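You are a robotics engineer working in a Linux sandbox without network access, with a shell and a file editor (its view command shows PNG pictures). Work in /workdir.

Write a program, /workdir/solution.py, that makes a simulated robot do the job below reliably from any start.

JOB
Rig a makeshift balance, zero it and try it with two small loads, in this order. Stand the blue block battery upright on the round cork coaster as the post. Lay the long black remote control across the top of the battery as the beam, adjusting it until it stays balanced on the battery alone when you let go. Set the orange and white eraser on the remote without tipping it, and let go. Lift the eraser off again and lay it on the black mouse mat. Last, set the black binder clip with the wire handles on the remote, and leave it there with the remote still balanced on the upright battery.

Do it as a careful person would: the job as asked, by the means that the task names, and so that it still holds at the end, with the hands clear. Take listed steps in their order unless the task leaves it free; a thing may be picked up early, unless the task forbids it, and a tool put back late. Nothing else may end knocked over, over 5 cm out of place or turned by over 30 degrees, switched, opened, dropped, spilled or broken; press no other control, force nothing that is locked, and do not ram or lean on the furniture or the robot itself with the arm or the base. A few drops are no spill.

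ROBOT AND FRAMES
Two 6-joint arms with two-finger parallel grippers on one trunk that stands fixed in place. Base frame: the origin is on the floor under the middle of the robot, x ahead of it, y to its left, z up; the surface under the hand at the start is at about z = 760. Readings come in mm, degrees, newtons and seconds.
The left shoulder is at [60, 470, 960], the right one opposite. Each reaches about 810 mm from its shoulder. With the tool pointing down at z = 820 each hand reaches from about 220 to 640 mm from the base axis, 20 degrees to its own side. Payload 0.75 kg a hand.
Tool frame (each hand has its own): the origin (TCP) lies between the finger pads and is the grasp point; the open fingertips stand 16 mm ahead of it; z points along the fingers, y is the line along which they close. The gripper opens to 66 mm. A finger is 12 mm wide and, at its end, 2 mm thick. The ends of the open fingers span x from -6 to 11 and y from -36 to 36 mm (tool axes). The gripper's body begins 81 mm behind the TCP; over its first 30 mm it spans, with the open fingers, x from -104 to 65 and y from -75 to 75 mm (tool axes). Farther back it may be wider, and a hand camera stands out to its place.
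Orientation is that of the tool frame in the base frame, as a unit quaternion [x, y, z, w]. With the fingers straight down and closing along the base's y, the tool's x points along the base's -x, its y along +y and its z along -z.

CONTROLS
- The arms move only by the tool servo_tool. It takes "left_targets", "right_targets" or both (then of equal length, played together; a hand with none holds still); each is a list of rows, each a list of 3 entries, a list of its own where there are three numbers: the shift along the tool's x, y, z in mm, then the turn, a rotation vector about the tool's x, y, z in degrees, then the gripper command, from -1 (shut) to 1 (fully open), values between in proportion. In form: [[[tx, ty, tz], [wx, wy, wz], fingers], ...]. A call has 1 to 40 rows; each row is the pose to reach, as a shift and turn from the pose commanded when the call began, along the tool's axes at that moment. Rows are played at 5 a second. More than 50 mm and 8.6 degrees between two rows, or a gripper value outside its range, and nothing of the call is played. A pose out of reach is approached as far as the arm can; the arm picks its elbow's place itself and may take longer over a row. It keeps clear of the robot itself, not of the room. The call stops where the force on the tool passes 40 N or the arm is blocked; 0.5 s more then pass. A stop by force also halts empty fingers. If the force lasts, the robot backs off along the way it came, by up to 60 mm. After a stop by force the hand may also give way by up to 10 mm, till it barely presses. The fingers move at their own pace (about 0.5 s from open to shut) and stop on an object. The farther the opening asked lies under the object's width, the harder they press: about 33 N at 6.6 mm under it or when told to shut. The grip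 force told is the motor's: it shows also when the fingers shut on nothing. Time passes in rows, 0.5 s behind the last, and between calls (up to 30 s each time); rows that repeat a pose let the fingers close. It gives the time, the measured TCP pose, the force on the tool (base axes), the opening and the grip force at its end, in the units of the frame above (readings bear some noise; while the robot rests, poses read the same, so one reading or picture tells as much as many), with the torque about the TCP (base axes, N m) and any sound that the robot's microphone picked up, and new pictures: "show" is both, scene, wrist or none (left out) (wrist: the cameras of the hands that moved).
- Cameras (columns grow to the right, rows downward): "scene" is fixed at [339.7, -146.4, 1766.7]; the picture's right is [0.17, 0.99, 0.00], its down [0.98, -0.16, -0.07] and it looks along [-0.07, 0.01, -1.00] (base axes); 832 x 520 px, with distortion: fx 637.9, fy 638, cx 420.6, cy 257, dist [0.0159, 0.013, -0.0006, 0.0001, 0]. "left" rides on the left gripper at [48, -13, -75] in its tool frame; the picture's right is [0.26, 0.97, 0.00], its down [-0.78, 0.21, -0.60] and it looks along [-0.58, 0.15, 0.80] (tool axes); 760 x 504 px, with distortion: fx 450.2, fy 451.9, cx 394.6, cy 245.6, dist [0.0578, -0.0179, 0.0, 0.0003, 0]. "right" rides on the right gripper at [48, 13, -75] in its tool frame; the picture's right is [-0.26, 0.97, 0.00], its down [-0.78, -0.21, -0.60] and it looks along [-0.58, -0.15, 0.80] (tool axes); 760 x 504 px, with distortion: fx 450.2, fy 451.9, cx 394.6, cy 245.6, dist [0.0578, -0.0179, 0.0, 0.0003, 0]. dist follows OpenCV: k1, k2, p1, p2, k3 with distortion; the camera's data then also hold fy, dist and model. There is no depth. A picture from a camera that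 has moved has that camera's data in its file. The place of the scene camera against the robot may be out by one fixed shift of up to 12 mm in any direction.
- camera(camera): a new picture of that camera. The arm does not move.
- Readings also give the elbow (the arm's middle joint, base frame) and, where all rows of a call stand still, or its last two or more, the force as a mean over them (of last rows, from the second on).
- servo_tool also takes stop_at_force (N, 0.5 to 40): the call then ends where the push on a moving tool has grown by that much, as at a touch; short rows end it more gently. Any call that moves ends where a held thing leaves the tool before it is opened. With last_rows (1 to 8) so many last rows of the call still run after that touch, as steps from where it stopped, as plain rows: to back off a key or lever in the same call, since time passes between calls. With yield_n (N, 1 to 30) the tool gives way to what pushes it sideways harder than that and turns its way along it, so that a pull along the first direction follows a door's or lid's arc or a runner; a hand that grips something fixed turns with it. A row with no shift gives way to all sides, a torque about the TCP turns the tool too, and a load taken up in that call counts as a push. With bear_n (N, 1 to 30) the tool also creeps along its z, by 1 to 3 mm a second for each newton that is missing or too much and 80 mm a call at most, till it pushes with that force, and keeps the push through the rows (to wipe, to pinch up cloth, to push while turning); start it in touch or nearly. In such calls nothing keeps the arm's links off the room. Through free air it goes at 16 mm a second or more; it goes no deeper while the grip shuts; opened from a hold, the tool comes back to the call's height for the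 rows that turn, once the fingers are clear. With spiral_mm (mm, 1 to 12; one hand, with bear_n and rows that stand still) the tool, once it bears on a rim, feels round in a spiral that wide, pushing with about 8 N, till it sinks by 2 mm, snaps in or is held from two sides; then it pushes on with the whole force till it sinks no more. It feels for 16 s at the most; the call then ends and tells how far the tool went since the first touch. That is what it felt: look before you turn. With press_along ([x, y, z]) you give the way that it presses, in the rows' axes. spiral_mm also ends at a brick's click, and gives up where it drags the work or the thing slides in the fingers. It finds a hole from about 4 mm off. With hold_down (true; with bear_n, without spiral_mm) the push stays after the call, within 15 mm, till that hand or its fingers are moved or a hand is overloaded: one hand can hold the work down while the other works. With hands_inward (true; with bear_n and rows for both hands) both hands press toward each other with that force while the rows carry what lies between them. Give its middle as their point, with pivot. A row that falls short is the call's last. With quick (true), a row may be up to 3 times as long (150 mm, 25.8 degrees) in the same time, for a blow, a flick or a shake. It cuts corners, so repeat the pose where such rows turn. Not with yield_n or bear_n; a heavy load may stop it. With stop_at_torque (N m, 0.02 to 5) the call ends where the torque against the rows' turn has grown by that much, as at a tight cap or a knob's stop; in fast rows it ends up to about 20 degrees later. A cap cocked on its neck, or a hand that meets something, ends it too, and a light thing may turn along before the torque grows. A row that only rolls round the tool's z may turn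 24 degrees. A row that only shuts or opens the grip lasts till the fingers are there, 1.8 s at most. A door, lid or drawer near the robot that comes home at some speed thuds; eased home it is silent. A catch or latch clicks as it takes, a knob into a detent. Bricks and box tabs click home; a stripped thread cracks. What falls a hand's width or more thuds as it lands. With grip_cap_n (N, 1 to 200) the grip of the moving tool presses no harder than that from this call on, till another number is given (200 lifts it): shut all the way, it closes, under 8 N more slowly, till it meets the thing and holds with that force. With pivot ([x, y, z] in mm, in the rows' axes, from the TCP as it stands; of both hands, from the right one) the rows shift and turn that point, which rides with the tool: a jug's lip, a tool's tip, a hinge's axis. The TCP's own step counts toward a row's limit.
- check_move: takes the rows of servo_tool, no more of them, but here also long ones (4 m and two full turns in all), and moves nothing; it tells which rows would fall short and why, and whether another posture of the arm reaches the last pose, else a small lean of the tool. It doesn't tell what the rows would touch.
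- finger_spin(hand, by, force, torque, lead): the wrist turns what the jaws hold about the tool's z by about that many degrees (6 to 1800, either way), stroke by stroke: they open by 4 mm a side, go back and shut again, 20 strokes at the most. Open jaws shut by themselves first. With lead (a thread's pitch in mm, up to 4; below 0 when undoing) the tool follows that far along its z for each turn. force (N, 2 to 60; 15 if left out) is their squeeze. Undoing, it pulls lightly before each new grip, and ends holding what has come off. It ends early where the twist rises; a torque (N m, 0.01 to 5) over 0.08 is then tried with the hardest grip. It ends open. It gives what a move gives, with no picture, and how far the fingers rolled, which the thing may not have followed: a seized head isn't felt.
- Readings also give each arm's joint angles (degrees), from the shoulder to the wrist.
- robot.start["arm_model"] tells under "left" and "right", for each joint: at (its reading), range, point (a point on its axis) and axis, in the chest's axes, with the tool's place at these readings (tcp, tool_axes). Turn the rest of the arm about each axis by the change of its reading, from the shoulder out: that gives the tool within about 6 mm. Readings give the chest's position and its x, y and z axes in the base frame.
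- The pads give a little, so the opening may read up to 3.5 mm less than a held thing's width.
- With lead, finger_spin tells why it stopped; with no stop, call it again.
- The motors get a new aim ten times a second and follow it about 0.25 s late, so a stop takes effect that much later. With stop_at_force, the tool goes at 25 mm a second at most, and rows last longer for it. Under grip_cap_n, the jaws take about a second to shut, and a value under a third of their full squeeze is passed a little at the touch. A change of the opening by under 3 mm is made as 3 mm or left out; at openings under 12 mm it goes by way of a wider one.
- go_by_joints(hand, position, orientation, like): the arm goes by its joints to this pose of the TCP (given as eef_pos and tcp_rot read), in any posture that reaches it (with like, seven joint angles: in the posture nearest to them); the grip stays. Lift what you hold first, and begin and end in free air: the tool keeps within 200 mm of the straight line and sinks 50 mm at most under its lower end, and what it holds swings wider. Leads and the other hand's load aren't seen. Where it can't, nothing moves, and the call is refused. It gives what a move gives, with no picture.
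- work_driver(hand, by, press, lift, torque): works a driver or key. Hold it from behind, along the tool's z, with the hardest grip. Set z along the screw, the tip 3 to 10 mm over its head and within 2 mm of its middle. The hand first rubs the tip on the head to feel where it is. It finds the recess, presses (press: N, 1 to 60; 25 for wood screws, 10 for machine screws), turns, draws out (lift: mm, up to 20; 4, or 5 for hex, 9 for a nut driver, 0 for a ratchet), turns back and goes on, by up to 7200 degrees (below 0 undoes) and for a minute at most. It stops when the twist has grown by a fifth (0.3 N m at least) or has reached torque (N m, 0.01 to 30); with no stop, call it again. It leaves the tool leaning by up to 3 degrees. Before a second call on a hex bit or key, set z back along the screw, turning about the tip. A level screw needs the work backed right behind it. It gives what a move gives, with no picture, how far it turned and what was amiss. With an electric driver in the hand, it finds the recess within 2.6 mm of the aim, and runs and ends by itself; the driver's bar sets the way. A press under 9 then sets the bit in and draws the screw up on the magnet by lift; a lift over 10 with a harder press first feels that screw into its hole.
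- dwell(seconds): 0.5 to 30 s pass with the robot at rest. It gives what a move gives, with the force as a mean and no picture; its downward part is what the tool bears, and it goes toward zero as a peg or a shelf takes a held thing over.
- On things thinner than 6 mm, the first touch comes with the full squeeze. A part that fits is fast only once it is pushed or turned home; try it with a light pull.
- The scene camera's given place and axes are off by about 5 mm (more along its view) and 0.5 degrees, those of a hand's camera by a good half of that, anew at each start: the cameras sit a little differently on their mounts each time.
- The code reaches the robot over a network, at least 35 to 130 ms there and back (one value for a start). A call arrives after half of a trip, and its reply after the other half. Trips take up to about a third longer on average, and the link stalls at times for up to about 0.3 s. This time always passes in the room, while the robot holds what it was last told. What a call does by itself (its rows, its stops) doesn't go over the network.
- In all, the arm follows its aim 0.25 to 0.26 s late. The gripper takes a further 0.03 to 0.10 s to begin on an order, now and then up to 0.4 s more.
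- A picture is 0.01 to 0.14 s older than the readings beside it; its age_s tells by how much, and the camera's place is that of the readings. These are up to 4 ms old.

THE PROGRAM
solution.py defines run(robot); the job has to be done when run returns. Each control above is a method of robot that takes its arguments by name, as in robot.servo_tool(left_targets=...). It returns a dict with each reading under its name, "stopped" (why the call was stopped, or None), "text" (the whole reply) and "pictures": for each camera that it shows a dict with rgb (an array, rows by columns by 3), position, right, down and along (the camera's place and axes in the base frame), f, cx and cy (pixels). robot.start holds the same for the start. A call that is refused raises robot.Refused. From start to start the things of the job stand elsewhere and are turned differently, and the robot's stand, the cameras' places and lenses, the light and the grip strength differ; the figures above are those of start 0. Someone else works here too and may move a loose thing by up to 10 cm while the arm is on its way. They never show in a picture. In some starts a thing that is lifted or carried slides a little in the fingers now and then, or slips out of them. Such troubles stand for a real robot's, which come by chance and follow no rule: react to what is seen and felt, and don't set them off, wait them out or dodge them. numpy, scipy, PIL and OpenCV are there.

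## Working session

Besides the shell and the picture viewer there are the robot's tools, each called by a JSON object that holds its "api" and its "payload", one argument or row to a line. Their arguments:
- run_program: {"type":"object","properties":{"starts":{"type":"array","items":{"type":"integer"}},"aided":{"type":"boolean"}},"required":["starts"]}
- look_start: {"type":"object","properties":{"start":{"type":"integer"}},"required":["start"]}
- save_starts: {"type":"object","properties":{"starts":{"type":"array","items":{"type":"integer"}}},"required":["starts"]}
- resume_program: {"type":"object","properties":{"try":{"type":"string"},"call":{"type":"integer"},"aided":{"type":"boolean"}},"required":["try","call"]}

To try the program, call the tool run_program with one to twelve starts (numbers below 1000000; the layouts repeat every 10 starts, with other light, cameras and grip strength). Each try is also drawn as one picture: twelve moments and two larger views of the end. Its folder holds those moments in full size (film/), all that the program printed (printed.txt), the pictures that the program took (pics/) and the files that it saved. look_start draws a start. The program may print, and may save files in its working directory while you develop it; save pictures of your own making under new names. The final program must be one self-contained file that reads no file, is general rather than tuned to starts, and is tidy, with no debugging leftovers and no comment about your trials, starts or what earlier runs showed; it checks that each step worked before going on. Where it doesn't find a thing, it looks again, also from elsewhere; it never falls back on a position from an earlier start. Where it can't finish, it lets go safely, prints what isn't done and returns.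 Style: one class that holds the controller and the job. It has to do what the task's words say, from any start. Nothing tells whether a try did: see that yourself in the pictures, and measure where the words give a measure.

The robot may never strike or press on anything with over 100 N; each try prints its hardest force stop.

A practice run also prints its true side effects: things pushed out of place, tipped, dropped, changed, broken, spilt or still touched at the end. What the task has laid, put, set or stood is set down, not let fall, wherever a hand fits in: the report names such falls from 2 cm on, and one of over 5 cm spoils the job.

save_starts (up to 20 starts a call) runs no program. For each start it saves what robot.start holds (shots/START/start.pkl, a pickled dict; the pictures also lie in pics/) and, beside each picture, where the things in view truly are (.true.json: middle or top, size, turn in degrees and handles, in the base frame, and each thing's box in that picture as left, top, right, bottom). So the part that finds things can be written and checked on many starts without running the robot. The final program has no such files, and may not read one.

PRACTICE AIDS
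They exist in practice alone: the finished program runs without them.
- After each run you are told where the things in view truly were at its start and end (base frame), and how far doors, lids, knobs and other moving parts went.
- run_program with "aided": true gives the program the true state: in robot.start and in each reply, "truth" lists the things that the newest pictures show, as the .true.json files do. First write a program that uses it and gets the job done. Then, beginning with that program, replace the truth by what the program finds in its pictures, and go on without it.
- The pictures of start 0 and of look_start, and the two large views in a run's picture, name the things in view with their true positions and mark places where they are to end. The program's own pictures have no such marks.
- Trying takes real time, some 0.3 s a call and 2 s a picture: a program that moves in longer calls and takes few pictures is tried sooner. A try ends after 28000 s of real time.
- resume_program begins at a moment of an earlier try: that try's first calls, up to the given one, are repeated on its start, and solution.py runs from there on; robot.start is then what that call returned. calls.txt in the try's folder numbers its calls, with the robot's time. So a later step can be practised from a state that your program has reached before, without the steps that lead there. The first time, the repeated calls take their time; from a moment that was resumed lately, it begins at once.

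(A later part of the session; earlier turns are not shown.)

```bash
cd /workdir; cat src/p1b_const.py src/p2_ctl.py src/p3_move.py
```

```text
# ---------------------------------------------------------------- the robot and the room

JOINTS = [0, 1, 3, 4, 5, 6]  # the other joint is always at zero
TOOL_TO_HAND = frame((4, 0, 14), (0, 180, 0))
EASY_STRETCH, FULL_STRETCH, ARM_LENGTH = 560, 592, 606  # from the shoulder to the wrist

# Friction holds each joint anywhere within a band round its aim: the band's middle and half
# width, how much of a miss corrects its leading edge, and how much of that the other edge.
BAND_MIDDLE = np.array([0, -0.6, 0.1, 0, -0.25, 0])
BAND_HALF = np.array([0.08, 1.1, 0.25, 0.06, 0.2, 0.04])
BAND_LEARNING = np.array([0.5, 0.8, 0.5, 0.4, 0.4, 0.4])
BAND_SHARING = np.array([1, 0.4, 0.8, 1, 0.9, 1])

# How far the calibration may go: for an arm (joint zeros, base, camera mount),
# for the mat and the coaster, and for one picture's camera.
ARM_SPREAD = np.r_[1.5, 1.5, 1.5, 3, 3, 3, 2, 2, 5, 0.3, 0.3, 0.3, 3, 3, 3, 0.3, 0.3, 0.3]
MARK_SPREAD = np.r_[20, 20, 1e-3, 1e-3, 1e-3, 2]
VIEW_SPREAD = np.r_[0.4, 0.4, 0.4, 0.1, 0.1, 0.1]

DESK = 760
DESK_MIDDLE = np.array([420, 0, DESK])
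CRUISE, HOVER = DESK + 125, 18
REST = {'left': facing((270, 310, 990), -35), 'right': facing((170, -230, 990), 50)}

# What else stands on the desk, as boxes in the mat's frame.
COMPUTER = (-96, -600, 0), (400, -188, 600)
KEYBOARD = (-77, 173, 0), (60, 620, 35)
MOUSE = (67, -120, 0), (131, 6, 44)
LANE = (-128, 113, HOVER)  # the way past the keyboard's corner

# The views of the coaster from which an arm is calibrated: swing, lean, distance, shift toward the mat.
SURVEY = [(0, 0, 200, 30), (35, 10, 170, 40), (10, 25, 190, 10), (-25, 15, 170, 30),
          (-10, 0, 130, 20), (20, 5, 130, 40), (0, 30, 230, 40)]

# A clip's handles reach past the remote's edge, so it is set down a little back and nose first.
CLIP_SEAT = frame((-2.5, 0, -0.3), (0, 4.5, 0))

STEPS = ['look the desk over', 'stand the battery on the coaster', 'balance the remote on the battery',
         'set the eraser on the remote', 'lay the eraser on the mouse mat', 'set the binder clip on the remote']
TRIES = 22


class BalanceJob:
    """Drives both arms, reads the cameras and does the job.

    A step that goes wrong raises RuntimeError. The hands are then cleared, and the job goes on
    from the first step whose result no longer shows.
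    """

    def __init__(self, robot):
        self.robot = robot
        self.arms = self.left, self.right = [self.new_arm(name, robot.start) for name in ('left', 'right')]
        self.things = [Record(**vars(postures[0]), postures=postures, pose=None, support=None, origin=None)
                       for postures in POSTURES]
        self.mat, self.coaster, self.battery, self.remote, self.eraser, self.clip = self.things
        self.survey_views = []
        self.calibrated = self.eraser_tried = False

    # ------------------------------------------------------------ arm model

    def new_arm(self, name, start):
        model, chest = start['arm_model'][name], np.array(start['chest position'])
        points = np.array(model['point'])[JOINTS] + chest
        arm = Record(name=name, points=points, axes=unit(np.array(model['axis'], float)[JOINTS]),
                     zero=np.array(model['at'])[JOINTS], limits=np.array(model['range'])[JOINTS].T, shoulder=points[1],
                     home=from_axes(model['tcp'] + chest, model['tool_axes']),
                     errors=np.zeros(len(ARM_SPREAD)), opening=66, load=None, hold=None,
                     lead={side: BAND_MIDDLE + side * BAND_HALF for side in (-1, 1)})
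        self.take_readings(arm, start)
        arm.command, arm.aim = arm.tool, arm.q
        arm.mount = inv(arm.tool) @ self.camera_as_given(start['pictures'][name])
        arm.fingers = inv(arm.mount) @ TOOL_TO_HAND
        return arm

    def take_readings(self, arm, reply):
        axes = Rotation.from_quat(reply[arm.name + '_tcp_rot']).as_matrix().T
        arm.tool = from_axes(reply[arm.name + '_eef_pos'], axes)
        arm.q = self.solve(arm, arm.tool, np.array(reply[arm.name + '_joint angles'])[JOINTS])
        arm.gap = reply[arm.name + '_finger_gap']
        if arm.load:
            arm.load.pose = self.hand(arm) @ arm.hold

    @staticmethod
    def chain(arm, q):
        """The tool's pose at these joint angles, and how each joint moves it."""
        pose, motions = np.eye(4), []
        for point, axis, angle in zip(arm.points, arm.axes, q - arm.zero):
            turned = pose[:3, :3] @ axis
            motions.append(np.r_[np.cross(place(pose, point), turned) * RAD, turned])
            pose = pose @ frame(point, axis * angle) @ frame(-point)
        return pose @ arm.home, np.array(motions).T

    def solve(self, arm, tool, q):
        """The joint angles near q that bring the tool to a pose."""
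        for _ in range(30):
            pose, motions = self.chain(arm, q)
            miss = numbers(inv(pose) @ tool)
            if norm(miss) < 1e-3:
                break
            slopes = np.linalg.solve(adjoint(pose), motions)
            step = np.linalg.solve(slopes.T @ slopes + 1e-4 * np.eye(6), slopes.T @ miss)
            q = q + step / max(1, abs(step).max() / 15)
        return q

    @staticmethod
    def base_of(arm):
        return frame(arm.shoulder) @ small(arm.errors[6:12]) @ frame(-arm.shoulder)

    def camera_at(self, arm, q):
        """Where the hand's camera truly is, and how that changes with the arm's errors."""
        tool, motions = self.chain(arm, q + arm.errors[:6])
        camera = self.base_of(arm) @ tool @ arm.mount @ small(arm.errors[12:])
        return camera, np.c_[motions, adjoint(frame(arm.shoulder)), adjoint(camera)]

    def hand(self, arm):
        return self.camera_at(arm, arm.q)[0] @ arm.fingers

    def joints_for(self, arm, hand, near):
        tool = inv(self.base_of(arm)) @ hand @ inv(arm.mount @ small(arm.errors[12:]) @ arm.fingers)
        return self.solve(arm, tool, near + arm.errors[:6]) - arm.errors[:6]

    # ------------------------------------------------------------ pictures

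    @staticmethod
    def camera_as_given(picture):
        return from_axes(picture['position'], [picture[axis] for axis in ('right', 'down', 'along')])

    def look(self, arm=None):
        """A new view from a hand's camera, or else from the scene camera."""
        name = arm.name if arm else 'scene'
        return self.view_of(self.robot.camera(camera=name)['pictures'][name], arm)

    def view_of(self, picture, arm):
        rgb = picture['rgb'].astype(np.float32)
        view = Record(rgb=rgb, free=all_free(rgb), arm=arm, pose=self.camera_as_given(picture),
                      focal=np.array([picture['f'], picture['fy']]), distortion=picture['dist'],
                      centre=np.array([picture['cx'], picture['cy']]))
        if arm:
            view.q, view.pose = arm.q, self.camera_at(arm, arm.q)[0]
            for line in finger_lines(arm.gap):
                near, corner, other, far = project(view, place(arm.fingers, line))
                ends = [tip + 1000 * unit(end - tip) for tip, end in ((corner, near), (other, far))]
                view = without(view, [corner, other, *ends, sum(ends) - corner])
        return view

    # ------------------------------------------------------------ calibration

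    def survey(self):
        """Finds the things, and learns where each hand truly is from views of the mat and the coaster."""
        self.survey_views = []
        self.clear_hands()
        for arm in (None, self.right, self.left):
            view = self.look(arm)
            _, self.mat.pose = search(view, self.mat, DESK_MIDDLE, 300)[0]
            score, self.coaster.pose = search(view, self.coaster, top_of(self.mat), 180)[0]
            if score > 0.6:
                break
        else:
            raise RuntimeError('the mouse mat and the coaster were not found')
        self.mat.pose = facing(self.mat.pose[:3, 3], wrap(heading_of(self.mat.pose), 180))
        self.remote.pose = self.likeliest(view, self.remote, DESK_MIDDLE, 300)
        for thing in (self.battery, self.eraser, self.clip):
            thing.pose = self.likeliest(view, thing, top_of(self.mat), 160)
        for arm, side in ((self.left, -1), (self.right, 1)):
            point, views = self.coaster.pose[:3, 3], []
            inward = unit(top_of(self.mat) - point)
            for swing, lean, distance, shift in SURVEY:
                heading = self.outward(arm, point) + side * swing
                self.travel(arm, self.vantage(arm, point + shift * inward, heading, lean, distance))
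                views.append(self.look(arm))
                self.add_survey_view(views[-1])
            if sum(view.arm is arm for view in self.survey_views) < 5:
                raise RuntimeError(f'the views of the {arm.name} hand do not agree')
            self.fit_fingers(arm, views)
            self.rest(arm)
        self.calibrated = True

    def add_survey_view(self, view):
        """Calibrates with one more view, and leaves it out again if it does not fit."""
        before = view.arm.errors, self.mat.pose, self.coaster.pose
        view.slack = np.zeros(6)
        if not any(other.arm is view.arm for other in self.survey_views):
            shift = self.coaster.pose - search(view, self.coaster, self.coaster.pose[:3, 3], 80)[0][1]
            view.slack[:3] = shift[:3, 3] @ view.pose[:3, :3]
        self.survey_views.append(view)
        for reach in (30, 20, 12, 6, 3, 3):
            self.calibrate(reach)
        if min(share(view, mark, mark.pose) for mark in (self.mat, self.coaster)) < 0.4:
            self.survey_views.pop()
            view.arm.errors, self.mat.pose, self.coaster.pose = before

    def calibrate(self, newest_reach):
        """One step of fitting both arms' errors, the mat and the coaster to all survey views."""
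        views, marks, size = self.survey_views, (self.mat, self.coaster), len(ARM_SPREAD)
        spread = np.r_[ARM_SPREAD, ARM_SPREAD, MARK_SPREAD, MARK_SPREAD, np.tile(VIEW_SPREAD, len(views))]
        misses, scales, rows = [], [], []
        for index, view in enumerate(views):
            camera, motions = self.camera_at(view.arm, view.q)
            view.pose = camera @ small(view.slack)
            reach = newest_reach if view is views[-1] else 4
            for k, mark in enumerate(marks):
                miss, slopes, _ = match_edges(view, mark.edges[0], mark.pose, reach)
                by_camera = -slopes @ inv(adjoint(mark.pose))
                row = np.zeros((len(miss), len(spread)))
                row[:, size * (view.arm is self.right):][:, :size] = by_camera @ motions
                row[:, 2 * size + 6 * k:][:, :6] = slopes
                row[:, 2 * size + 12 + 6 * index:][:, :6] = by_camera @ adjoint(view.pose)
                misses.extend(miss)
                scales.extend([reach / 6] * len(miss))
                rows.append(row)
        drift = np.concatenate([arm.errors for arm in self.arms] + [np.zeros(12)] + [view.slack for view in views])
        step = robust_step(np.array(misses), np.vstack(rows), np.array(scales), drift, spread)
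        for arm, change in zip(self.arms, step[:2 * size].reshape(2, -1)):
            arm.errors = arm.errors + change
        changes = step[2 * size:].reshape(-1, 6)
        for mark, change in zip(marks, changes):
            mark.pose = mark.pose @ small(change)
        for view, change in zip(views, changes[2:]):
            view.slack = view.slack + change
            view.pose = self.camera_at(view.arm, view.q)[0] @ small(view.slack)

    @staticmethod
    def fit_fingers(arm, views):
        """Finds the fingers in the camera's frame: they alone stay dark in all its pictures."""
        rgb = np.max([view.rgb for view in views], axis=0)
        view = Record(**dict(vars(views[0]), rgb=rgb, free=all_free(rgb), pose=np.eye(4)))
        fingers = Record(edges=[finger_edges(arm.gap)], labels=[])
        matched, pose = fit(view, fingers, arm.fingers, (4, 4, 4, 0.3, 0.3, 0.3), (35, 25, 15, 8, 4, 3))
        if matched < 0.35:
            raise RuntimeError(f'the {arm.name} fingers were not found')
        arm.fingers = pose

    # ------------------------------------------------------------ choosing poses

    @staticmethod
    def outward(arm, position):
        away = position - arm.shoulder
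        return np.arctan2(away[1], away[0]) / RAD

    @staticmethod
    def wrist(arm, hand):
        return place(hand @ inv(arm.home @ TOOL_TO_HAND), arm.points[4])

    def stretch(self, arm, hand):
        return norm(self.wrist(arm, hand) - arm.shoulder)

    def bend(self, arm, hand):
        """The angle between forearm and fingers: in all, and downward."""
        wrist, stretch = self.wrist(arm, hand), self.stretch(arm, hand)
        rise = np.arcsin((wrist - arm.shoulder)[2] / stretch) - np.arccos(min(stretch / ARM_LENGTH, 1))
        along, _, up = hand[:3, 2] @ facing(wrist, self.outward(arm, wrist), rise / RAD)[:3, :3]
        return np.arccos(-along) / RAD, np.arcsin(up) / RAD

    def obstacles(self, load):
        """The poses and boxes of all that stands on the desk, but for this thing."""
        return ([(self.mat.pose, box) for box in (KEYBOARD, MOUSE)]
                + [(thing.pose, thing.box) for thing in self.things[2:] if thing is not load])

    def strain(self, arm, hand, load=None):
        """Zero for an easy pose of the hand. It grows with a long reach, an awkward wrist and things in the way."""
        balls = centres, radii = hand_balls(hand, load.size[1] + 14 if load else 66)
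        forearm = np.linspace(self.wrist(arm, hand), arm.shoulder, 20)
        bend, downward = self.bend(arm, hand)
        margins = [EASY_STRETCH - self.stretch(arm, hand), 2 * (bend - 20), 2 * (115 - bend), 2 * downward,
                   (45 - abs(wrap(heading_of(hand) - self.outward(arm, hand[:3, 3])))) / 4,
                   distances(forearm, self.mat.pose, COMPUTER).min() - 55,
                   clearance(balls, self.mat.pose, COMPUTER) - 20,
                   3 * (min((centres[:, 2] - radii)[4:]) - DESK - 15)]
        margins += [3 * clearance(balls, pose, box) for pose, box in self.obstacles(load)]
        return (np.minimum(margins, 0) ** 2).sum()

    def vantage(self, arm, point, heading, lean, distance):
        """An easy pose of the hand, near this heading and lean, from which a point shows between the fingertips."""
        back = frame(distance * unit(inv(arm.fingers)[:3, 3]))
        choices = [(facing(point, heading + swing, other) @ back, abs(swing) + abs(other - lean))
                   for swing, other in product(range(-60, 61, 15), range(0, 46, 5))]
        return min(choices, key=lambda choice: self.strain(arm, choice[0]) + choice[1])[0]

    def plan(self, arm, thing, targets):
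        """The easiest way to take a thing to one of the targets: its cost, the hand's pose on it, and the target."""
        choices = []
        offsets = range(-45, 46, 15) if thing is self.remote else [0]
        for offset, turn, lean in product(offsets, (0, 180), range(-45, 46, 3)):
            grip = facing((offset, 0, thing.grip), turn, lean)
            cost = 250 * bool(offset) + 3 * abs(offset) + abs(lean - 15) + self.strain(arm, thing.pose @ grip, thing)
            choices += [(cost + self.strain(arm, target @ grip, thing), grip, target) for target in targets]
        return min(choices, key=lambda choice: choice[0])

    # ------------------------------------------------------------ motion

    def play(self, arm, aims, **options):
        """Plays joint aims as rows of the tool. Gives whether all were within reach."""
        for first in range(0, len(aims), 40):
            part = aims[first:first + 40]
            poses = [self.chain(arm, aim)[0] for aim in part]
            changes = [numbers(inv(arm.command) @ pose).tolist() for pose in poses]
            rows = [[change[:3], change[3:], arm.opening / 33 - 1] for change in changes]
            reply = self.robot.servo_tool(**{arm.name + '_targets': rows}, **options)
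            for each in self.arms:
                self.take_readings(each, reply)
            if reply['stopped'] or 'out of reach' in reply['text']:
                arm.command, arm.aim = arm.tool, arm.q
                if reply['stopped']:
                    raise RuntimeError(reply['stopped'])
                return False
            arm.command, arm.aim = poses[-1], part[-1]
        return True

    def way_to(self, arm, goal, pace):
        """The hand's poses along the straight line to a goal. It turns by way of facing outward."""
        start, outward = self.hand(arm), self.outward(arm, goal[:3, 3])
        shift = (goal - start)[:3, 3]
        swing = wrap(heading_of(goal) - outward) - wrap(heading_of(start) - outward)
        turn = numbers(inv(start) @ frame(turn=(0, 0, -swing)) @ goal)[3:]
        count = int(1.6 * max(norm(shift), 4 * (abs(swing) + norm(turn))) / pace) + 1
        return [frame(start[:3, 3] + shift * part, (0, 0, swing * part)) @ frame(-start[:3, 3]) @ start
                @ frame(turn=turn * part) for part in (1 - np.cos(np.linspace(0, np.pi, count + 1)[1:])) / 2]

    def move(self, arm, goal, pace):
        """Goes straight to a pose of the hand.

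        While a joint moves, its aim leads by the edge of its friction band. At the end the aim
        returns to the band's middle, and the miss teaches where that edge lies.
        """
        path = [arm.q]
        for hand in self.way_to(arm, goal, pace):
            path.append(self.joints_for(arm, hand, path[-1]))
        path = np.array(path)
        if self.stretch(arm, goal) > FULL_STRETCH or (np.clip(path[-1], *arm.limits) != path[-1]).any():
            raise RuntimeError(f'the {arm.name} arm cannot reach that pose')
        moving, rising = np.ptp(path, axis=0) > 0.03, np.diff(path, axis=0) > 0
        leads = np.where(moving, np.where(rising, arm.lead[1], arm.lead[-1]), arm.aim - arm.q)
        middle = (arm.lead[1] + arm.lead[-1]) / 2
        aims = [arm.q + middle + 0.8 * (leads[0] - middle), *(path[1:] + leads)]
        reached = self.play(arm, aims + [aims[-1]] * 2 + [path[-1] + np.where(moving, middle, leads[-1])])
        if norm(self.miss(arm, goal)) > 30:
            raise RuntimeError(f'the {arm.name} arm fell short')
        short = (path[-1] - arm.q) * moving * reached * BAND_LEARNING
        for side in (-1, 1):
            lead = arm.lead[side] + short * np.where(rising[-1] == (side > 0), 1, BAND_SHARING)
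            arm.lead[side] = np.clip(lead, BAND_MIDDLE - BAND_HALF - 1, BAND_MIDDLE + BAND_HALF + 1)

    def follow_drift(self, arm):
        """Rows are relative, so the command drifts. In free air that shows as a shift of the bands."""
        shift = (arm.lead[1] + arm.lead[-1]) / 2 - BAND_MIDDLE
        drift = shift - np.clip(shift, -0.6, 0.6)
        arm.lead = {side: lead - drift for side, lead in arm.lead.items()}
        arm.aim = arm.aim - drift
        arm.command = self.chain(arm, arm.aim)[0]

    def carrying_height(self, arm, goal):
        """The least height at which the hand and its load clear all that lies on the way to a pose."""
        heights, lattice = [self.hand(arm)[2, 3], goal[2, 3]], place(arm.hold, filling(arm.load.box, 8))
        for hand, (pose, box) in product(self.way_to(arm, goal, 25), self.obstacles(arm.load)):
            centres, radii = hand_balls(hand, arm.gap)
            centres, radii = np.vstack([centres, place(hand, lattice)]), np.pad(radii, (0, len(lattice)))
            over = distances(centres * (1, 1, 0), facing((*pose[:2, 3], 0), heading_of(pose)), box) < radii + 12
            top = place(pose, filling(box, 2))[:, 2].max()
            heights.extend(top + 14 + hand[2, 3] - (centres[:, 2] - radii)[over])
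        return max(heights)

    def travel(self, arm, goal):
        """Goes to a pose of the hand: up first and down last, and over all things."""
        start, pace = self.hand(arm), 10 if arm.load else 22
        if norm((goal - start)[:2, 3]) > 25 or norm(numbers(inv(start) @ goal)[3:]) > 30:
            height = self.carrying_height(arm, goal) if arm.load else CRUISE
            if start[2, 3] < height - 5:
                self.move(arm, raised(start, height - start[2, 3]), pace)
            if goal[2, 3] < height - 5:
                self.move(arm, raised(goal, height - goal[2, 3]), pace)
            self.follow_drift(arm)
        self.move(arm, goal, pace)

    def rest(self, arm):
        arm.opening = 66
        if norm((self.hand(arm) - REST[arm.name])[:3, 3]) > 20:
            self.travel(arm, REST[arm.name])

    def miss(self, arm, goal):
        """How far the hand is from a pose: ahead, sideways and upward."""
        return (self.hand(arm) - goal)[:3, 3] @ facing((0, 0, 0), heading_of(goal))[:3, :3]

    def settle(self, arm, goal, tolerance):
        """Corrects the hand's pose until it is within the tolerance."""
        for _ in range(15):
            if norm(numbers(inv(goal) @ self.hand(arm))[3:]) < 0.7 and (abs(self.miss(arm, goal)) < tolerance).all():
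                return
            self.move(arm, goal, 6)
            if norm(self.miss(arm, goal)) > 10:
                raise RuntimeError(f'something holds the {arm.name} hand up')

    def set_fingers(self, arm, opening, **options):
        arm.opening = opening
        self.play(arm, [arm.aim] * 7, **options)

    def shoulder_way(self, arm):
        """How the fingertips shift for each degree that the shoulder lets the arm down."""
        motion = self.chain(arm, arm.q)[1][:, 1]
        return motion[:3] + np.cross(motion[3:] * RAD, self.hand(arm)[:3, 3])

    def lower_to_touch(self, arm, goal):
        """Lets the shoulder down by a millimetre at a time until hand or load touch, then eases off."""
        shoulder = np.eye(6)[1]
        aim = arm.aim + shoulder * (arm.q + arm.lead[1] - 0.25 - arm.aim)
        heights = [self.miss(arm, goal)[2]]
        while heights[-1] > -8:
            aim = aim - shoulder / self.shoulder_way(arm)[2]
            self.play(arm, [aim])
            heights.append(self.miss(arm, goal)[2])
            patience = 5 if heights[-1] < 1.2 else 11
            if len(heights) >= patience and heights[-patience] - heights[-1] < 0.7:
                break
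        self.play(arm, [aim - 0.9 * shoulder] * 2)
```

```bash
cd /workdir; cat src/p4_job.py
```

```text
    # ------------------------------------------------------------ finding things

    def grounded(self, thing, pose):
        """A level pose on the desk, the mat or the coaster, whichever lies under this one."""
        height = DESK
        if (abs(place(inv(self.mat.pose), pose[:3, 3])[:2]) < self.mat.size[:2] / 2).all():
            height += self.mat.top
        if thing is not self.coaster and norm((pose - self.coaster.pose)[:2, 3]) < self.coaster.size[0] / 2:
            height += self.coaster.top
        return facing((*pose[:2, 3], height), heading_of(pose))

    def uncovered(self, view, thing, pose):
        """The view without the things that lie higher than this one."""
        for other in self.things[2:]:
            if other is not thing and other.pose[2, 3] > pose[2, 3] + 5:
                view = without_box(view, other.pose, other.box)
        return view

    def likeliest(self, view, thing, centre, radius):
        """A thing's likeliest pose in a view from afar, with the keyboard and the mouse left out."""
        for box in (KEYBOARD, MOUSE):
            view = without_box(view, self.mat.pose, box)
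        return search(view, thing, centre, radius)[0][1]

    def fit_level(self, view, thing, posture, near, radius):
        """The best fit of a thing that lies level, on the ground or as high as it was."""
        ground = self.grounded(thing, near)
        starts = [self.grounded(thing, pose) for _, pose in search(view, posture, ground[:3, 3], radius)[:8]]
        if near[2, 3] > ground[2, 3] + 20:
            starts += [near] + [pose for _, pose in search(view, posture, near[:3, 3], radius)[:4]]
        return refine(view, posture, best_fit(view, posture, starts, LYING)[1])

    def fit_leaning(self, view, thing, posture, near, radius):
        """The best fit of a thing that leans on something. Being freer, it has to match better."""
        ground = self.grounded(thing, near)
        leans = [(0, 0), (-25, 0), (25, 0), (0, -12), (0, 12), (0, -24), (0, 24)]
        tilts = [frame((0, 0, 4 + np.abs(lean) @ posture.size[1::-1] * RAD / 2), (*lean, 0)) for lean in leans]
        starts = [pose for tilt in tilts for _, pose in search(view, posture, ground[:3, 3], radius, tilt)[:4]]
        matched, pose = refine(view, posture, best_fit(view, posture, starts, LEANING, (20, 12, 7, 4, 3))[1])
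        return matched * (matched > 0.67), pose

    def spot(self, view, thing, near, radius):
        """Whether the view shows a thing within radius of a pose. If so, its pose and posture are taken over."""
        view = self.uncovered(view, thing, near)
        for method in (self.fit_level, self.fit_leaning):
            fits = [(*method(view, thing, posture, near, radius), posture) for posture in thing.postures]
            matched, pose, posture = max(fits, key=lambda found: found[0] + 0.1 * (found is fits[0]))
            apart = min(distances(pose[:3, 3], self.mat.pose, box) for box in (KEYBOARD, MOUSE)) > 5
            if matched > posture.enough and (apart or thing is self.remote):
                vars(thing).update(vars(posture), pose=pose)
                return True
        return False

    def still_there(self, view, thing, within=5):
        """Whether the view shows a thing near its last pose. If so, the new pose is taken over."""
        matched, pose = refine(self.uncovered(view, thing, thing.pose), thing, thing.pose)
        if matched < thing.least or norm((pose - thing.pose)[:3, 3]) > within:
            return False
        thing.pose = pose
        return True

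    def guesses(self, thing):
        """Where to look for a thing, and from how far aside: at its last place, then farther afield."""
        yield thing.pose, 0
        yield thing.pose, 30
        for arm in self.arms:
            self.rest(arm)
        ground = self.grounded(thing, thing.pose)
        yield self.likeliest(self.look(), thing, ground[:3, 3], 200), -20
        for centre, way in product((ground, self.mat.pose), range(0, 360, 60)):
            yield facing(centre[:3, 3], way) @ frame((90, 0, 0)), 0

    def overlook(self, arm, thing, point, swing=0):
        """A pose of the hand from which all of a thing shows, if it lies at this point."""
        return self.vantage(arm, point, self.outward(arm, point) + swing, 5, 120 + 0.4 * thing.size[0])

    def locate(self, arm, thing):
        """Finds a thing with a hand's camera, and goes on until it has seen it from close by."""
        for guess, swing in self.guesses(thing):
            arm.opening = 66
            for _ in range(3):
                point = guess[:3, 3]
                goal = self.overlook(arm, thing, point, swing)
                if self.strain(arm, goal) > 400:
                    break
                self.travel(arm, goal)
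                if not self.spot(self.look(arm), thing, guess, 110):
                    break
                guess = thing.pose
                if norm(guess[:3, 3] - point) < 30:
                    return
        raise RuntimeError(f'the {thing.name} was not found')

    # ------------------------------------------------------------ taking and setting down

    def reach_for(self, arm, thing, grip):
        """Brings the open fingers round a thing, and sees to it that it is between them."""
        clear = thing.top - thing.grip
        arm.opening = thing.size[1] + 14
        self.travel(arm, thing.pose @ raised(grip, clear + 20, back=18))
        if self.still_there(self.look(arm), thing, 10):
            for height, tolerance in ((clear + 8, (2.5, 1.5, 3)), (5, (2, 1, 2)), (0, (1.5, 0.6, 0.8))):
                self.settle(arm, thing.pose @ raised(grip, height), tolerance)
            if self.still_there(self.look(arm), thing, 4):
                return
        raise RuntimeError(f'the {thing.name} is not where it was')

    def take(self, arm, thing, targets):
        """Picks a thing up in a way that suits one of the targets. Gives that target."""
        cost, grip, target = self.plan(arm, thing, targets)
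        if cost > 900:
            raise RuntimeError(f'the fingers cannot get at the {thing.name}')
        self.reach_for(arm, thing, grip)
        if thing is self.remote and thing.pose[2, 3] < DESK + 5:  # its round sides need the deepest hold
            self.lower_to_touch(arm, thing.pose @ raised(grip, -3))
        self.set_fingers(arm, 0, grip_cap_n=thing.force + abs(grip[0, 3]) / 3)
        held = inv(self.hand(arm)) @ thing.pose
        pitch = np.arctan2(held[0, 2], held[2, 2]) / RAD
        arm.hold = frame(held[:3, 3] * (1, 0, 1), (0, pitch, 0)) @ frame(turn=(0, 0, 180 * (held[1, 1] < 0)))
        arm.load, thing.support = thing, None
        if thing.origin is None:
            thing.origin = thing.pose
        if not self.holds(arm):
            self.let_go(arm)
            raise RuntimeError(f'the fingers did not close on the sides of the {thing.name}')
        self.move(arm, raised(self.hand(arm), HOVER), 5)
        self.check_load(arm)
        return target

    @staticmethod
    def holds(arm):
        return abs(arm.gap + 1 - arm.load.size[1]) < 3

    def check_load(self, arm):
        """Looks whether the load has slid in the fingers, and if so, how it lies in them now.

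        The camera looks along the clip, so it cannot tell how far that has slid lengthwise.
        """
        load, view = arm.load, self.look(arm)
        if not self.holds(arm):
            raise RuntimeError(f'the {load.name} has slipped')
        matched, _ = fit(view, load, load.pose, FAST)
        tips = frame(inv(arm.hold)[:3, 3])
        for spread in [SINKING] if load is self.clip else [SLIDING, PIVOTING]:
            shifts, pitches = ([0, -0.8 * free, 0.8 * free] if free > 1 else [0] for free in spread[::4])
            starts = [load.pose @ tips @ frame((x, 0, z), (0, pitch, 0)) @ inv(tips)
                      for x, z, pitch in product(shifts, (0, -4), pitches)]
            better, pose = best_fit(view, load, starts, spread)
            if better > matched + 0.15:
                matched, arm.hold, load.pose = better, inv(self.hand(arm)) @ pose, pose
        if matched < 0.8 * load.least:
            raise RuntimeError(f'the {load.name} has slid too far in the fingers')
        return view

    def check_load_and_support(self, arm, support):
        view = self.check_load(arm)
        if support is self.mat:
            return
        if not self.still_there(view if arm is self.right else self.look(self.right), support):
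            raise RuntimeError(f'the {support.name} has moved')

    def bring(self, arm, target):
        """Carries the load to just above a target, and round the keyboard rather than over it."""
        lane = place(self.mat.pose, LANE)
        if arm is self.left and (arm.load.pose[1, 3] > lane[1]) != (target[1, 3] > lane[1]):
            hand = facing(lane, self.outward(arm, lane) + 180 * (arm.hold[1, 1] < 0)) @ inv(arm.hold)
            self.travel(arm, raised(hand, self.carrying_height(arm, hand) - hand[2, 3]))
        self.travel(arm, raised(target, HOVER) @ inv(arm.hold))

    def set_down(self, arm, target, support, tolerance):
        """Lowers the load until the support bears it, and lets go if it is then at the target."""
        seat = inv(support.pose) @ target
        for _ in range(5):
            self.bring(arm, target)
            self.check_load_and_support(arm, support)
            if arm is self.right:
                target = support.pose @ seat
            goal, way = target @ inv(arm.hold), self.shoulder_way(arm)
            self.settle(arm, raised(goal, 8), (2, 1.5, 2))
            self.settle(arm, frame(way * 4 / way[2]) @ goal, (*tolerance, 1))
            self.lower_to_touch(arm, goal)
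            self.check_load_and_support(arm, support)
            if (abs(self.miss(arm, target @ inv(arm.hold))) < (*2.5 * np.array(tolerance), 5)).all():
                load = arm.load
                self.let_go(arm)
                load.pose, load.support = raised(load.pose, target[2, 3] - load.pose[2, 3]), support
                return
        raise RuntimeError(f'the {arm.load.name} could not be set down on the {support.name}')

    def let_go(self, arm):
        load, arm.load = arm.load, None
        self.set_fingers(arm, min(max(arm.gap, load.size[1]) + 12, 66))
        self.move(arm, raised(self.hand(arm), load.top - load.grip + 20), 6)

    def clear_hands(self):
        """Puts down what a hand still holds, and takes both hands away."""
        for arm in sorted(self.arms, key=lambda arm: bool(arm.load)):
            load = arm.load
            if load:
                self.set_fingers(arm, 0)
            if load and arm.gap > 3:
                target = min(self.parking(load), key=lambda pose: self.strain(arm, pose @ inv(arm.hold), load))
                self.bring(arm, target)
                self.move(arm, raised(target, 8) @ inv(arm.hold), 6)
                self.lower_to_touch(arm, target @ inv(arm.hold))
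                self.let_go(arm)
            elif load:
                arm.load = None
                above_beam = rests_on(self.remote, self.battery) and norm((load.pose - self.remote.pose)[:2, 3]) < 25
                level = facing((*load.pose[:2, 3], top_of(self.remote)[2]), heading_of(load.pose))
                load.pose = level if above_beam else self.grounded(load, load.pose)
            self.move(arm, raised(self.hand(arm), np.clip(CRUISE - self.hand(arm)[2, 3], 0, 60)), 10)
            self.rest(arm)

    # ------------------------------------------------------------ putting things right

    def free_spot(self, thing):
        """A point on the near half of the mat, well away from all other things."""
        grid = np.array(list(product(range(-90, 1, 15), range(-45, 91, 15), [self.mat.top])))
        spots = place(self.mat.pose, grid)
        room = np.min([distances(spots, other.pose, other.box) for other in self.things[1:] if other is not thing], 0)
        return spots[(np.minimum(room, 70) - 0.1 * norm(grid, axis=1)).argmax()]

    def parking(self, thing):
        """Poses in which a thing is out of the way: the remote where it first lay, all else on the bare mat."""
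        return both_ways(thing.origin) if thing is self.remote else all_ways(self.free_spot(thing))

    def shift(self, arm, thing, targets):
        """Takes a thing to one of these places on the ground."""
        self.set_down(arm, self.take(arm, thing, targets), self.mat, (3, 3))

    def put_aside(self, thing):
        arm, other = self.arms if thing is self.remote else self.arms[::-1]
        self.rest(other)
        self.locate(arm, thing)
        self.shift(arm, thing, self.parking(thing))
        self.rest(self.left)

    def raise_battery(self):
        """Lays the toppled battery on the bare mat with its terminals to the left, and stands it up from there."""
        arm, battery, spot = self.right, self.battery, self.free_spot(self.battery)
        ready = facing(spot, self.outward(arm, spot) + 90)
        self.shift(arm, battery, both_ways(ready))
        self.locate(arm, battery)
        view = self.look(arm)
        battery.pose = max(both_ways(battery.pose), key=lambda pose: glint(view, battery, pose))
        if battery.pose[:3, 0] @ ready[:3, 0] < 0:
            self.shift(arm, battery, [ready])
        self.shift(arm, battery, [pose @ inv(battery.upright) for pose in both_ways(ready)])
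        vars(battery).update(vars(BATTERY), pose=self.grounded(battery, battery.pose @ battery.upright))

    # ------------------------------------------------------------ the job

    @staticmethod
    def across(support):
        return both_ways(facing(top_of(support), heading_of(support.pose) + 90))

    def post_heading(self):
        """The battery's heading that puts its terminals in line with the left arm, which lays the beam."""
        return self.outward(self.left, self.coaster.pose[:3, 3]) + 90

    def stand_battery(self):
        """From a tight place, the battery is first taken out by its broad faces."""
        arm, battery = self.right, self.battery
        self.locate(arm, self.coaster)
        self.locate(arm, battery)
        targets = both_ways(facing(top_of(self.coaster), self.post_heading()))
        if battery.upright is not None:
            self.raise_battery()
        elif self.plan(arm, battery, targets)[0] > 300:
            vars(battery).update(vars(TURNED_BATTERY), pose=battery.pose @ frame(turn=(0, 0, 90)))
            self.shift(arm, battery, self.parking(battery))
        else:
            self.set_down(arm, self.take(arm, battery, targets), self.coaster, (2, 2))

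    def lay_remote(self):
        """The left hand measures the post from where it will lay the beam, while the right one keeps watch."""
        self.rest(self.right)
        _, grip, target = self.plan(self.left, self.remote, self.across(self.battery))
        middle = place(self.battery.pose, self.battery.size * (0, 0, 0.5))
        laying, aside = facing(middle, heading_of(target @ grip), tilt_of(grip)), inv(self.left.fingers)[1, 3]
        for distance in (55, 80, 110):
            self.travel(self.left, laying @ frame((-distance / 2, -aside, distance)))
            if self.still_there(self.look(self.left), self.battery, 10):
                break
        else:
            raise RuntimeError('the left hand does not see the battery')
        self.locate(self.left, self.remote)
        target = self.take(self.left, self.remote, self.across(self.battery))
        self.bring(self.left, target)
        self.travel(self.right, self.vantage(self.right, middle, self.post_heading(), 35, 180))
        self.set_down(self.left, target, self.battery, (2, 0.5))
        self.rest(self.left)

    def move_load(self, load, targets, support, tolerance):
        """Takes a load to one of the targets. Where the beam bars the way to it, that comes off first."""
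        self.locate(self.right, load)
        _, grip, _ = self.plan(self.right, load, targets)
        balls = hand_balls(load.pose @ grip, load.size[1] + 14)
        if load.pose[2, 3] < self.remote.pose[2, 3] and clearance(balls, self.remote.pose, self.remote.box) < 0:
            self.put_aside(self.remote)
            self.put_aside(load)
        else:
            self.set_down(self.right, self.take(self.right, load, targets), support, tolerance)

    def set_eraser(self):
        self.move_load(self.eraser, self.across(self.remote), self.remote, (1, 1.5))

    def remove_eraser(self):
        self.move_load(self.eraser, all_ways(self.free_spot(self.eraser)), self.mat, (3, 3))

    def set_clip(self):
        self.move_load(self.clip, [pose @ CLIP_SEAT for pose in self.across(self.remote)], self.remote, (1, 1.5))

    def seen_on(self, thing, support):
        """Whether a thing was set down on a support, and is seen to be still there."""
        if thing.support is support:
            self.locate(self.right, thing)
            thing.support = support if rests_on(thing, support) else None
        return thing.support is support

    def progress(self):
        """How many steps are done, as the cameras show it now."""
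        if not self.calibrated:
            return 0
        if not self.seen_on(self.remote, self.battery):
            self.clear_coaster()
            stands = self.seen_on(self.battery, self.coaster)
            return 2 if stands and abs(wrap(heading_of(self.battery.pose) - self.post_heading(), 180)) < 15 else 1
        self.eraser_tried = self.eraser_tried or self.seen_on(self.eraser, self.remote)
        if not self.eraser_tried:
            return 3
        if not self.seen_on(self.eraser, self.mat):
            return 4
        return 6 if self.seen_on(self.clip, self.remote) else 5

    def post_stands(self):
        self.travel(self.right, self.overlook(self.right, self.battery, top_of(self.coaster)))
        return self.battery.support is self.coaster and self.still_there(self.look(self.right), self.battery)

    def clear_coaster(self):
        """With the beam down, the loads have to be tried anew, and what has fallen near the post has to go."""
        self.eraser_tried = False
        for load in (self.eraser, self.clip):
            if load.pose[2, 3] > DESK + 50:
                load.pose, load.support = self.grounded(load, load.pose), None
        for thing in (self.remote, self.eraser, self.clip):
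            if thing.origin is not None:
                distance = distances(top_of(self.coaster), thing.pose, thing.box)
                if distance < 40 or thing is self.remote and distance < 110 and not self.post_stands():
                    self.put_aside(thing)

    def run(self):
        actions = [self.survey, self.stand_battery, self.lay_remote, self.set_eraser, self.remove_eraser, self.set_clip]
        done, setbacks = 0, []
        for _ in range(TRIES):
            try:
                if setbacks:
                    self.clear_hands()
                done = self.progress()
                if done == len(STEPS):
                    break
                actions[done]()
                setbacks = []
            except (RuntimeError, self.robot.Refused) as trouble:
                print(f'Setback: {trouble}')
                setbacks.append(str(trouble))
                if setbacks.count(str(trouble)) == 5:
                    break
        try:
            self.clear_hands()
        except (RuntimeError, self.robot.Refused) as trouble:
            print(f'The hands could not be taken away: {trouble}')
        print('The job is done.' if done == len(STEPS) else 'Not done: ' + '; '.join(STEPS[done:]) + '.')


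def run(robot):
    BalanceJob(robot).run()
```

```bash
cd /workdir; cat dev/harness.py dev/load.py dev/ev.sh dev/t_x.py; ls runs/023_start120
```

```text
# ======== dev harness ========
import pickle, traceback, time
np.set_printoptions(suppress=True,linewidth=250,precision=1,floatmode='fixed',sign=' ',legacy='1.25')
TN={'mouse mat':'mouse mat','coaster':'coaster','battery':'block battery','remote control':'remote control','eraser':'eraser','binder clip':'binder clip'}
def snapshot(job):
    return dict(poses={t.name:t.pose for t in job.things},post={t.name:([k for k,p in enumerate(t.postures) if p.edges is t.edges]+[0])[0] for t in job.things},flags=(job.calibrated,job.eraser_tried),
                arms={a.name:dict(vars(a),load=a.load and a.load.name,lead=dict(a.lead)) for a in job.arms})
class Spy:
    def __init__(s,r):
        s.r=r; s.start=r.start; s.Refused=r.Refused; s.log=[dict(r.start,call='start')]; s.truth={}; s.f=open('trace.txt','w'); s.clock=0; s.job=None; s.ref={}; s.events=[]; s.upd(r.start)
    def event(s,*w):
        line='%d %.0fs '%(len(s.log)-1,s.clock)+' '.join(str(x) for x in w); s.events.append(line); print('EVENT',line,file=s.f,flush=True)
    def upd(s,o):
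        for t in o.get('truth') or []:
            if t['name'] in TN.values(): s.truth[t['name']]=dict(t,n=len(s.log)-1)
    def watch(s):
        j=s.job
        for th in j.things:
            t=s.truth.get(TN[th.name])
            if t is None or t['n']!=len(s.log)-1: continue
            arm=next((a for a in j.arms if a.load is th),None); c=place(j.off,t['centre']); key=arm and arm.name; tl=t['tilt']
            if arm:
                h=j.hand(arm); c=place(inv(h),c); tl=round(tl-tilt_of(h@arm.hold))
            old=s.ref.get(th.name)
            if old is None or old[0]!=key: s.ref[th.name]=(key,c,tl,t['yaw']); continue
            if norm(c-old[1])>4 or abs(tl-old[2])>3:
                s.event('SLID' if arm else 'MOVED',th.name,(c-old[1]).round(0),'tilt %s>%s yaw %s>%s'%(old[2],t['tilt'],old[3],t['yaw']),'at',t['centre']); s.ref[th.name]=(key,c,tl,t['yaw'])
    def __getattr__(s,k):
        def f(**kw):
            if s.job and s.job.calibrated: s.watch()
            o=getattr(s.r,k)(**kw); d={a:b for a,b in o.items() if a!='text'}; d['call']=k; d['kw']=kw
            if s.job: d['state']=snapshot(s.job)
            s.log.append(d); s.upd(o); s.clock=o.get('clock',s.clock)
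            if o.get('stopped'): s.event('STOP',o['stopped'][:110])
            for l in o['text'].splitlines():
                if 'sound' in l or 'hear' in l or 'short' in l: s.event('TEXT',l[:150])
            return o
        return f
_best_fit,_fit=best_fit,fit; LAST=[]
def best_fit(*a):
    r=_best_fit(*a); LAST.append(r[0]); return r
class Dev(BalanceJob):
    off=np.eye(4)
    def note(s,*w):
        print('%3d %5.0f'%(len(s.robot.log)-1,s.robot.clock),*[('%.2f'%x if isinstance(x,(float,np.floating)) else x) for x in w],file=s.robot.f,flush=True)
    def tp(s,n):
        t=s.robot.truth.get(TN[n.name])
        if t is None: return None
        p=facing([*t['centre'][:2],t['centre'][2]-t['size'][2]/2],t['yaw']+(180 if n is s.eraser else 90))
        return p@frame((-15,0,0)) if n is s.clip else p
    def err(s,th,pose):
        if pose is None: return 'None'
        t=s.robot.truth.get(TN[th.name]); o='at %s %.0f tilt %.1f'%(pose[:3,3],heading_of(pose),tilt_of(pose))
        if t is None or t['n']<len(s.robot.log)-1: return o
        d=inv(pose)@s.off@s.tp(th); return o+' | true-est %s yaw %.0f tilt %s'%(d[:3,3],wrap(heading_of(d),180),t['tilt'])
    def survey(s):
        super().survey()
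        for a in s.arms: s.note(a.name,a.errors,numbers(inv(TOOL_TO_HAND)@a.mount@a.fingers))
        s.note('views',len(s.survey_views),[(round(share(v,s.mat,s.mat.pose),2),round(share(v,s.coaster,s.coaster.pose),2)) for v in s.survey_views])
        if s.robot.truth:
            c=s.tp(s.coaster); y=wrap(heading_of(s.mat.pose)+1.2,180)
            s.off=frame(s.coaster.pose[:3,3],(0,0,y))@frame(-c[:3,3]); s.note('frame off',(s.coaster.pose-c)[:3,3],y)
    def still_there(s,view,th,*a,**k):
        r=super().still_there(view,th,*a,**k); s.note('  measure',view.arm and view.arm.name,th.name,LAST[-1],s.err(th,th.pose if r else None)); return r
    def spot(s,view,th,*a,**k):
        n=len(LAST); r=super().spot(view,th,*a,**k); s.note('  spot',view.arm and view.arm.name,th.name,'/'.join('%.2f'%x for x in LAST[n+1::2]),s.err(th,th.pose if r else None)); return r
    def plan(s,arm,th,targets):
        c,g,t=super().plan(arm,th,targets); s.note('plan',th.name,g[0,3],'cost %.0f'%c,'lean %.0f heading %.0f>%.0f strain %.0f %.0f'%(-np.arcsin(np.clip(-g[2,0],-1,1))/RAD,heading_of(th.pose@g),heading_of(t@g),s.strain(arm,th.pose@g,th),s.strain(arm,t@g,th))); return c,g,t
    def check_load(s,arm):
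        old=arm.hold; th=arm.load; LAST.append(-1.)
        try: v=super().check_load(arm)
        finally: s.note('  load',th.name,'gap',arm.gap,'loose',LAST[-1],s.err(th,th.pose))
        s.note('     tight',fit(v,th,s.hand(arm)@old,FAST)[0])
        if arm.hold is not old: s.robot.event('refit',th.name,numbers(inv(old)@arm.hold))
        return v
    def lower_to_touch(s,arm,goal):
        n=len(s.robot.log); h=s.miss(arm,goal); super().lower_to_touch(arm,goal); s.note('touch',len(s.robot.log)-n,'steps',h,'>',s.miss(arm,goal))
    def progress(s):
        r=super().progress(); s.note('PROGRESS',r); return r
    def clear_hands(s):
        s.note('clear hands'); super().clear_hands()
def run(robot):
    spy=Spy(robot); job=Dev(spy); spy.job=job; t0=time.time()
    try: job.run()
    except Quit: pass
    except Exception: traceback.print_exc(); traceback.print_exc(file=spy.f)
    finally:
        print('calls',len(spy.log),'pictures',sum(1 for d in spy.log if d.get('pictures')),'real %.0f s'%(time.time()-t0),'events',len(spy.events)); spy.f.close()
        for d in spy.log:
            for p in (d.get('pictures') or {}).values(): p['rgb']=None
        pickle.dump(spy.log,open('log.pkl','wb'))
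# ---- fault injection: DROP = {layout key: (thing, part of the carry, extra lean)}
DROP={}; ONLY_VIEWS=False
_travel=BalanceJob.travel
def travel(s,arm,goal):
    plan=getattr(s,'drop',None)
    if plan and arm.load and arm.load.name==plan[0] and norm((goal-s.hand(arm))[:2,3])>25:
      if plan[5]: s.drop=plan[:5]+(plan[5]-1,)
      else:
        s.drop=None; start=s.hand(arm); k=plan[1]; h=max(start[2,3],goal[2,3])
        p=start[:3,3]*(1-k)+goal[:3,3]*k; p[2]=h+plan[3]
        _travel(s,arm,facing(p,heading_of(start)+k*wrap(heading_of(goal)-heading_of(start))+plan[4],tilt_of(start)+plan[2]))
        s.robot.event('INJECT',plan); s.set_fingers(arm,66); s.set_fingers(arm,0); views(s,arm); raise RuntimeError('injected drop')
    _travel(s,arm,goal)
Dev.travel=travel
_init=BalanceJob.__init__
def init(s,robot):
    _init(s,robot); key=round(robot.start['right_eef_pos'][0],1)
    print('key',key); s.drop=DROP.get(key)
Dev.__init__=init

class Quit(Exception): pass
def views(s,arm):
    if not ONLY_VIEWS: return
    th=arm.load; s.clear_hands(); s.look(); s.note('truth',s.robot.truth[TN[th.name]])
    p=place(s.off,s.robot.truth[TN[th.name]]['centre'])
    for a in (s.right,s.left):
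        for swing,d in ((0,120+.4*th.size[0]),(45,120),(-45,120),(0,50)):
            g=s.vantage(a,p,s.outward(a,p)+swing,5,d)
            if s.strain(a,g)<400: s.travel(a,g); s.look(a); s.note('fallen view',a.name,swing,d)
        s.rest(a)
    raise Quit

# ---- pre-moves: the robot itself puts a thing elsewhere, then forgets it
PRE={281.0:('battery',(0,-92)),319.9:('battery',(0,-78)),268.9:('eraser',(20,30)),339.7:('binder clip',(10,-85))}
_progress=Dev.progress
def progress(s):
    if s.calibrated and getattr(s,'pre',None):
        (name,(dx,dy)),s.pre=s.pre,None; th=next(t for t in s.things if t.name==name); arm=s.right
        s.locate(arm,th); old=th.pose
        if th is s.battery: vars(th).update(vars(TURNED_BATTERY),pose=th.pose@frame(turn=(0,0,90)))
        s.shift(arm,th,[frame((dx,dy,0))@th.pose]); s.rest(arm)
        vars(th).update(vars(th.postures[0]),pose=old,origin=None,support=None); s.robot.event('PREMOVED',name)
    return _progress(s)
Dev.progress=progress
_init2=Dev.__init__
def init2(s,robot):
    _init2(s,robot); s.pre=PRE.get(round(robot.start['right_eef_pos'][0],1))
Dev.__init__=init2
import sys,pickle,json,time,glob,os,re
exec(''.join(open(f).read() for f in sorted(glob.glob('/workdir/src/p[0-9]*.py'))))
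sys.path.insert(0,'/workdir/dev'); from mont import mont
np.set_printoptions(suppress=True,linewidth=190,precision=2,floatmode='fixed',sign=' ')
TN={'mouse mat':'mouse mat','coaster':'coaster','battery':'block battery','remote control':'remote control','eraser':'eraser','binder clip':'binder clip'}
ERASER=POSTURES[4][0]
class Run:
    def __init__(s,run):
        s.name=run; s.dir='/workdir/runs/'+run; s.L=pickle.load(open(s.dir+'/log.pkl','rb'))
        files=[f for f in sorted(glob.glob(s.dir+'/pics/*.png'),key=lambda f:int(os.path.basename(f).split('_')[0])) if not os.path.basename(f).startswith('000')]
        s.idx=[i for i,d in enumerate(s.L) if i and d.get('pictures')]
        files=files[len(files)-len(s.idx):]
        s.file=dict(zip(s.idx,files)); s.job=BalanceJob(Record(start=s.L[0]))
        t=open(s.dir+'/trace.txt').read(); s.trace=t
        m=re.search(r'(\d+) +\d+ frame off \[(.*?)\] (\S+)',t); s.cal=int(m.group(1)) if m else 0
        s.after=[i for i in s.idx if i>s.cal]; s.off=np.eye(4)
        if s.after and m:
            st=s.L[s.after[0]]['state']; c=s.raw(COASTER,s.cal)
            if c is not None: s.off=frame(st['poses']['coaster'][:3,3],(0,0,float(m.group(3))))@frame(-c[:3,3])
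    def th(s,n): return next(t for t in s.job.things if t.name==getattr(n,'name',n))
    def cam(s,i): return list(s.L[i]['pictures'])[0]
    def rec(s,n,i):
        for d in s.L[i::-1]:
            for t in d.get('truth') or []:
                if t['name']==TN[n.name]: return t
    def fresh(s,n,i): return any(t['name']==TN[n.name] for t in s.L[i].get('truth') or [])
    def raw(s,n,i):
        t=s.rec(n,i)
        if t is None: return None
        p=facing([*t['centre'][:2],t['centre'][2]-t['size'][2]/2],t['yaw']+(180 if n.name=='eraser' else 90))
        return p@frame((-15,0,0)) if n.name=='binder clip' else p
    def true(s,n,i): return s.off@s.raw(n,i)
    def restore(s,i):
        st=s.L[i]['state']
        for t in s.job.things: vars(t).update(vars(t.postures[st.get('post',{}).get(t.name,0)]),pose=st['poses'].get(t.name))
        for a in s.job.arms:
            vars(a).update(st['arms'][a.name])
            if isinstance(a.load,str): a.load=s.th(a.load)
            elif a.load: a.hold=a.load.pose; a.load=s.th(a.load); a.load.pose=s.job.hand(a)@a.hold
    def view(s,i):
        d=s.L[i]; name=s.cam(i); pic=dict(d['pictures'][name]); pic['rgb']=cv2.imread(s.file[i])[...,::-1].copy()
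        s.restore(i); arm=next((a for a in s.job.arms if a.name==name),None)
        v=s.job.view_of(pic,arm); v.hand=s.job.hand(arm) if arm else None; v.i=i; v.gap=arm and arm.gap; v.load=arm and arm.load
        return v
    def where(s,pat):
        return sorted({int(l.split()[0]) for l in s.trace.splitlines() if re.search(pat,l) and l.split()[0].isdigit()})
def draw(view,items,gam=.7,r=10,mask=False):
    im=np.ascontiguousarray((255*(view.rgb/255)**gam).astype(np.uint8)[...,::-1])
    if mask: im[...,2]=np.where(view.free<.5,np.minimum(255,im[...,2].astype(int)+50),im[...,2])
    for th,pose in items:
        eye=inv(pose)@view.pose; P=np.vstack([silhouette(e,eye[:3,3])[0] for e in th.edges]+([th.labels] if th.labels else [])); Q=place(inv(eye),P)
        for u in project(view,Q[Q[:,2]>20]): cv2.circle(im,tuple(np.clip(u*16,-1e6,1e6).astype(int)),r,(0,255,0),-1,cv2.LINE_AA,4)
    return im
def crop(im,view,p,w=130,h=None,k=2):
    u=project(view,place(inv(view.pose),p)); h=h or w
    return cv2.resize(cv2.getRectSubPix(im,(2*w,2*h),tuple(map(float,u))),None,fx=k,fy=k,interpolation=cv2.INTER_CUBIC)
OLD=('012_start0','013_start1','013_start2','013_start3','013_start4','013_start6')
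#!/bin/bash
# events of a batch
for d in /workdir/runs/$1_*; do echo "== $(basename $d) $(grep -c PROGRESS $d/trace.txt) passes"; grep -E "EVENT|None|Error" $d/trace.txt | cut -c1-170 | head -${2:-12}; done
from load import *
R=Run(sys.argv[1]); j=R.job
for i in range(int(sys.argv[2]),int(sys.argv[3])):
    d=R.L[i]
    if d['call']!='servo_tool': print(i,d['call']); continue
    R.restore(i); a=j.right if 'right_targets' in d['kw'] else j.left; j.take_readings(a,d); h=j.hand(a)
    aim=R.L[i+1]['state']['arms'][a.name]['aim']
    print(i,len(d['kw'][a.name+'_targets']),h[:3,3].round(1),'%.0f %.0f'%(heading_of(h),tilt_of(h)),a.q.round(1),'aim-q',(aim-a.q).round(1),d[a.name+'_contact_force'],d[a.name+'_finger_gap'])
calls.txt
film
film.png
log.pkl
pics
printed.txt
solution.py
trace.txt
```

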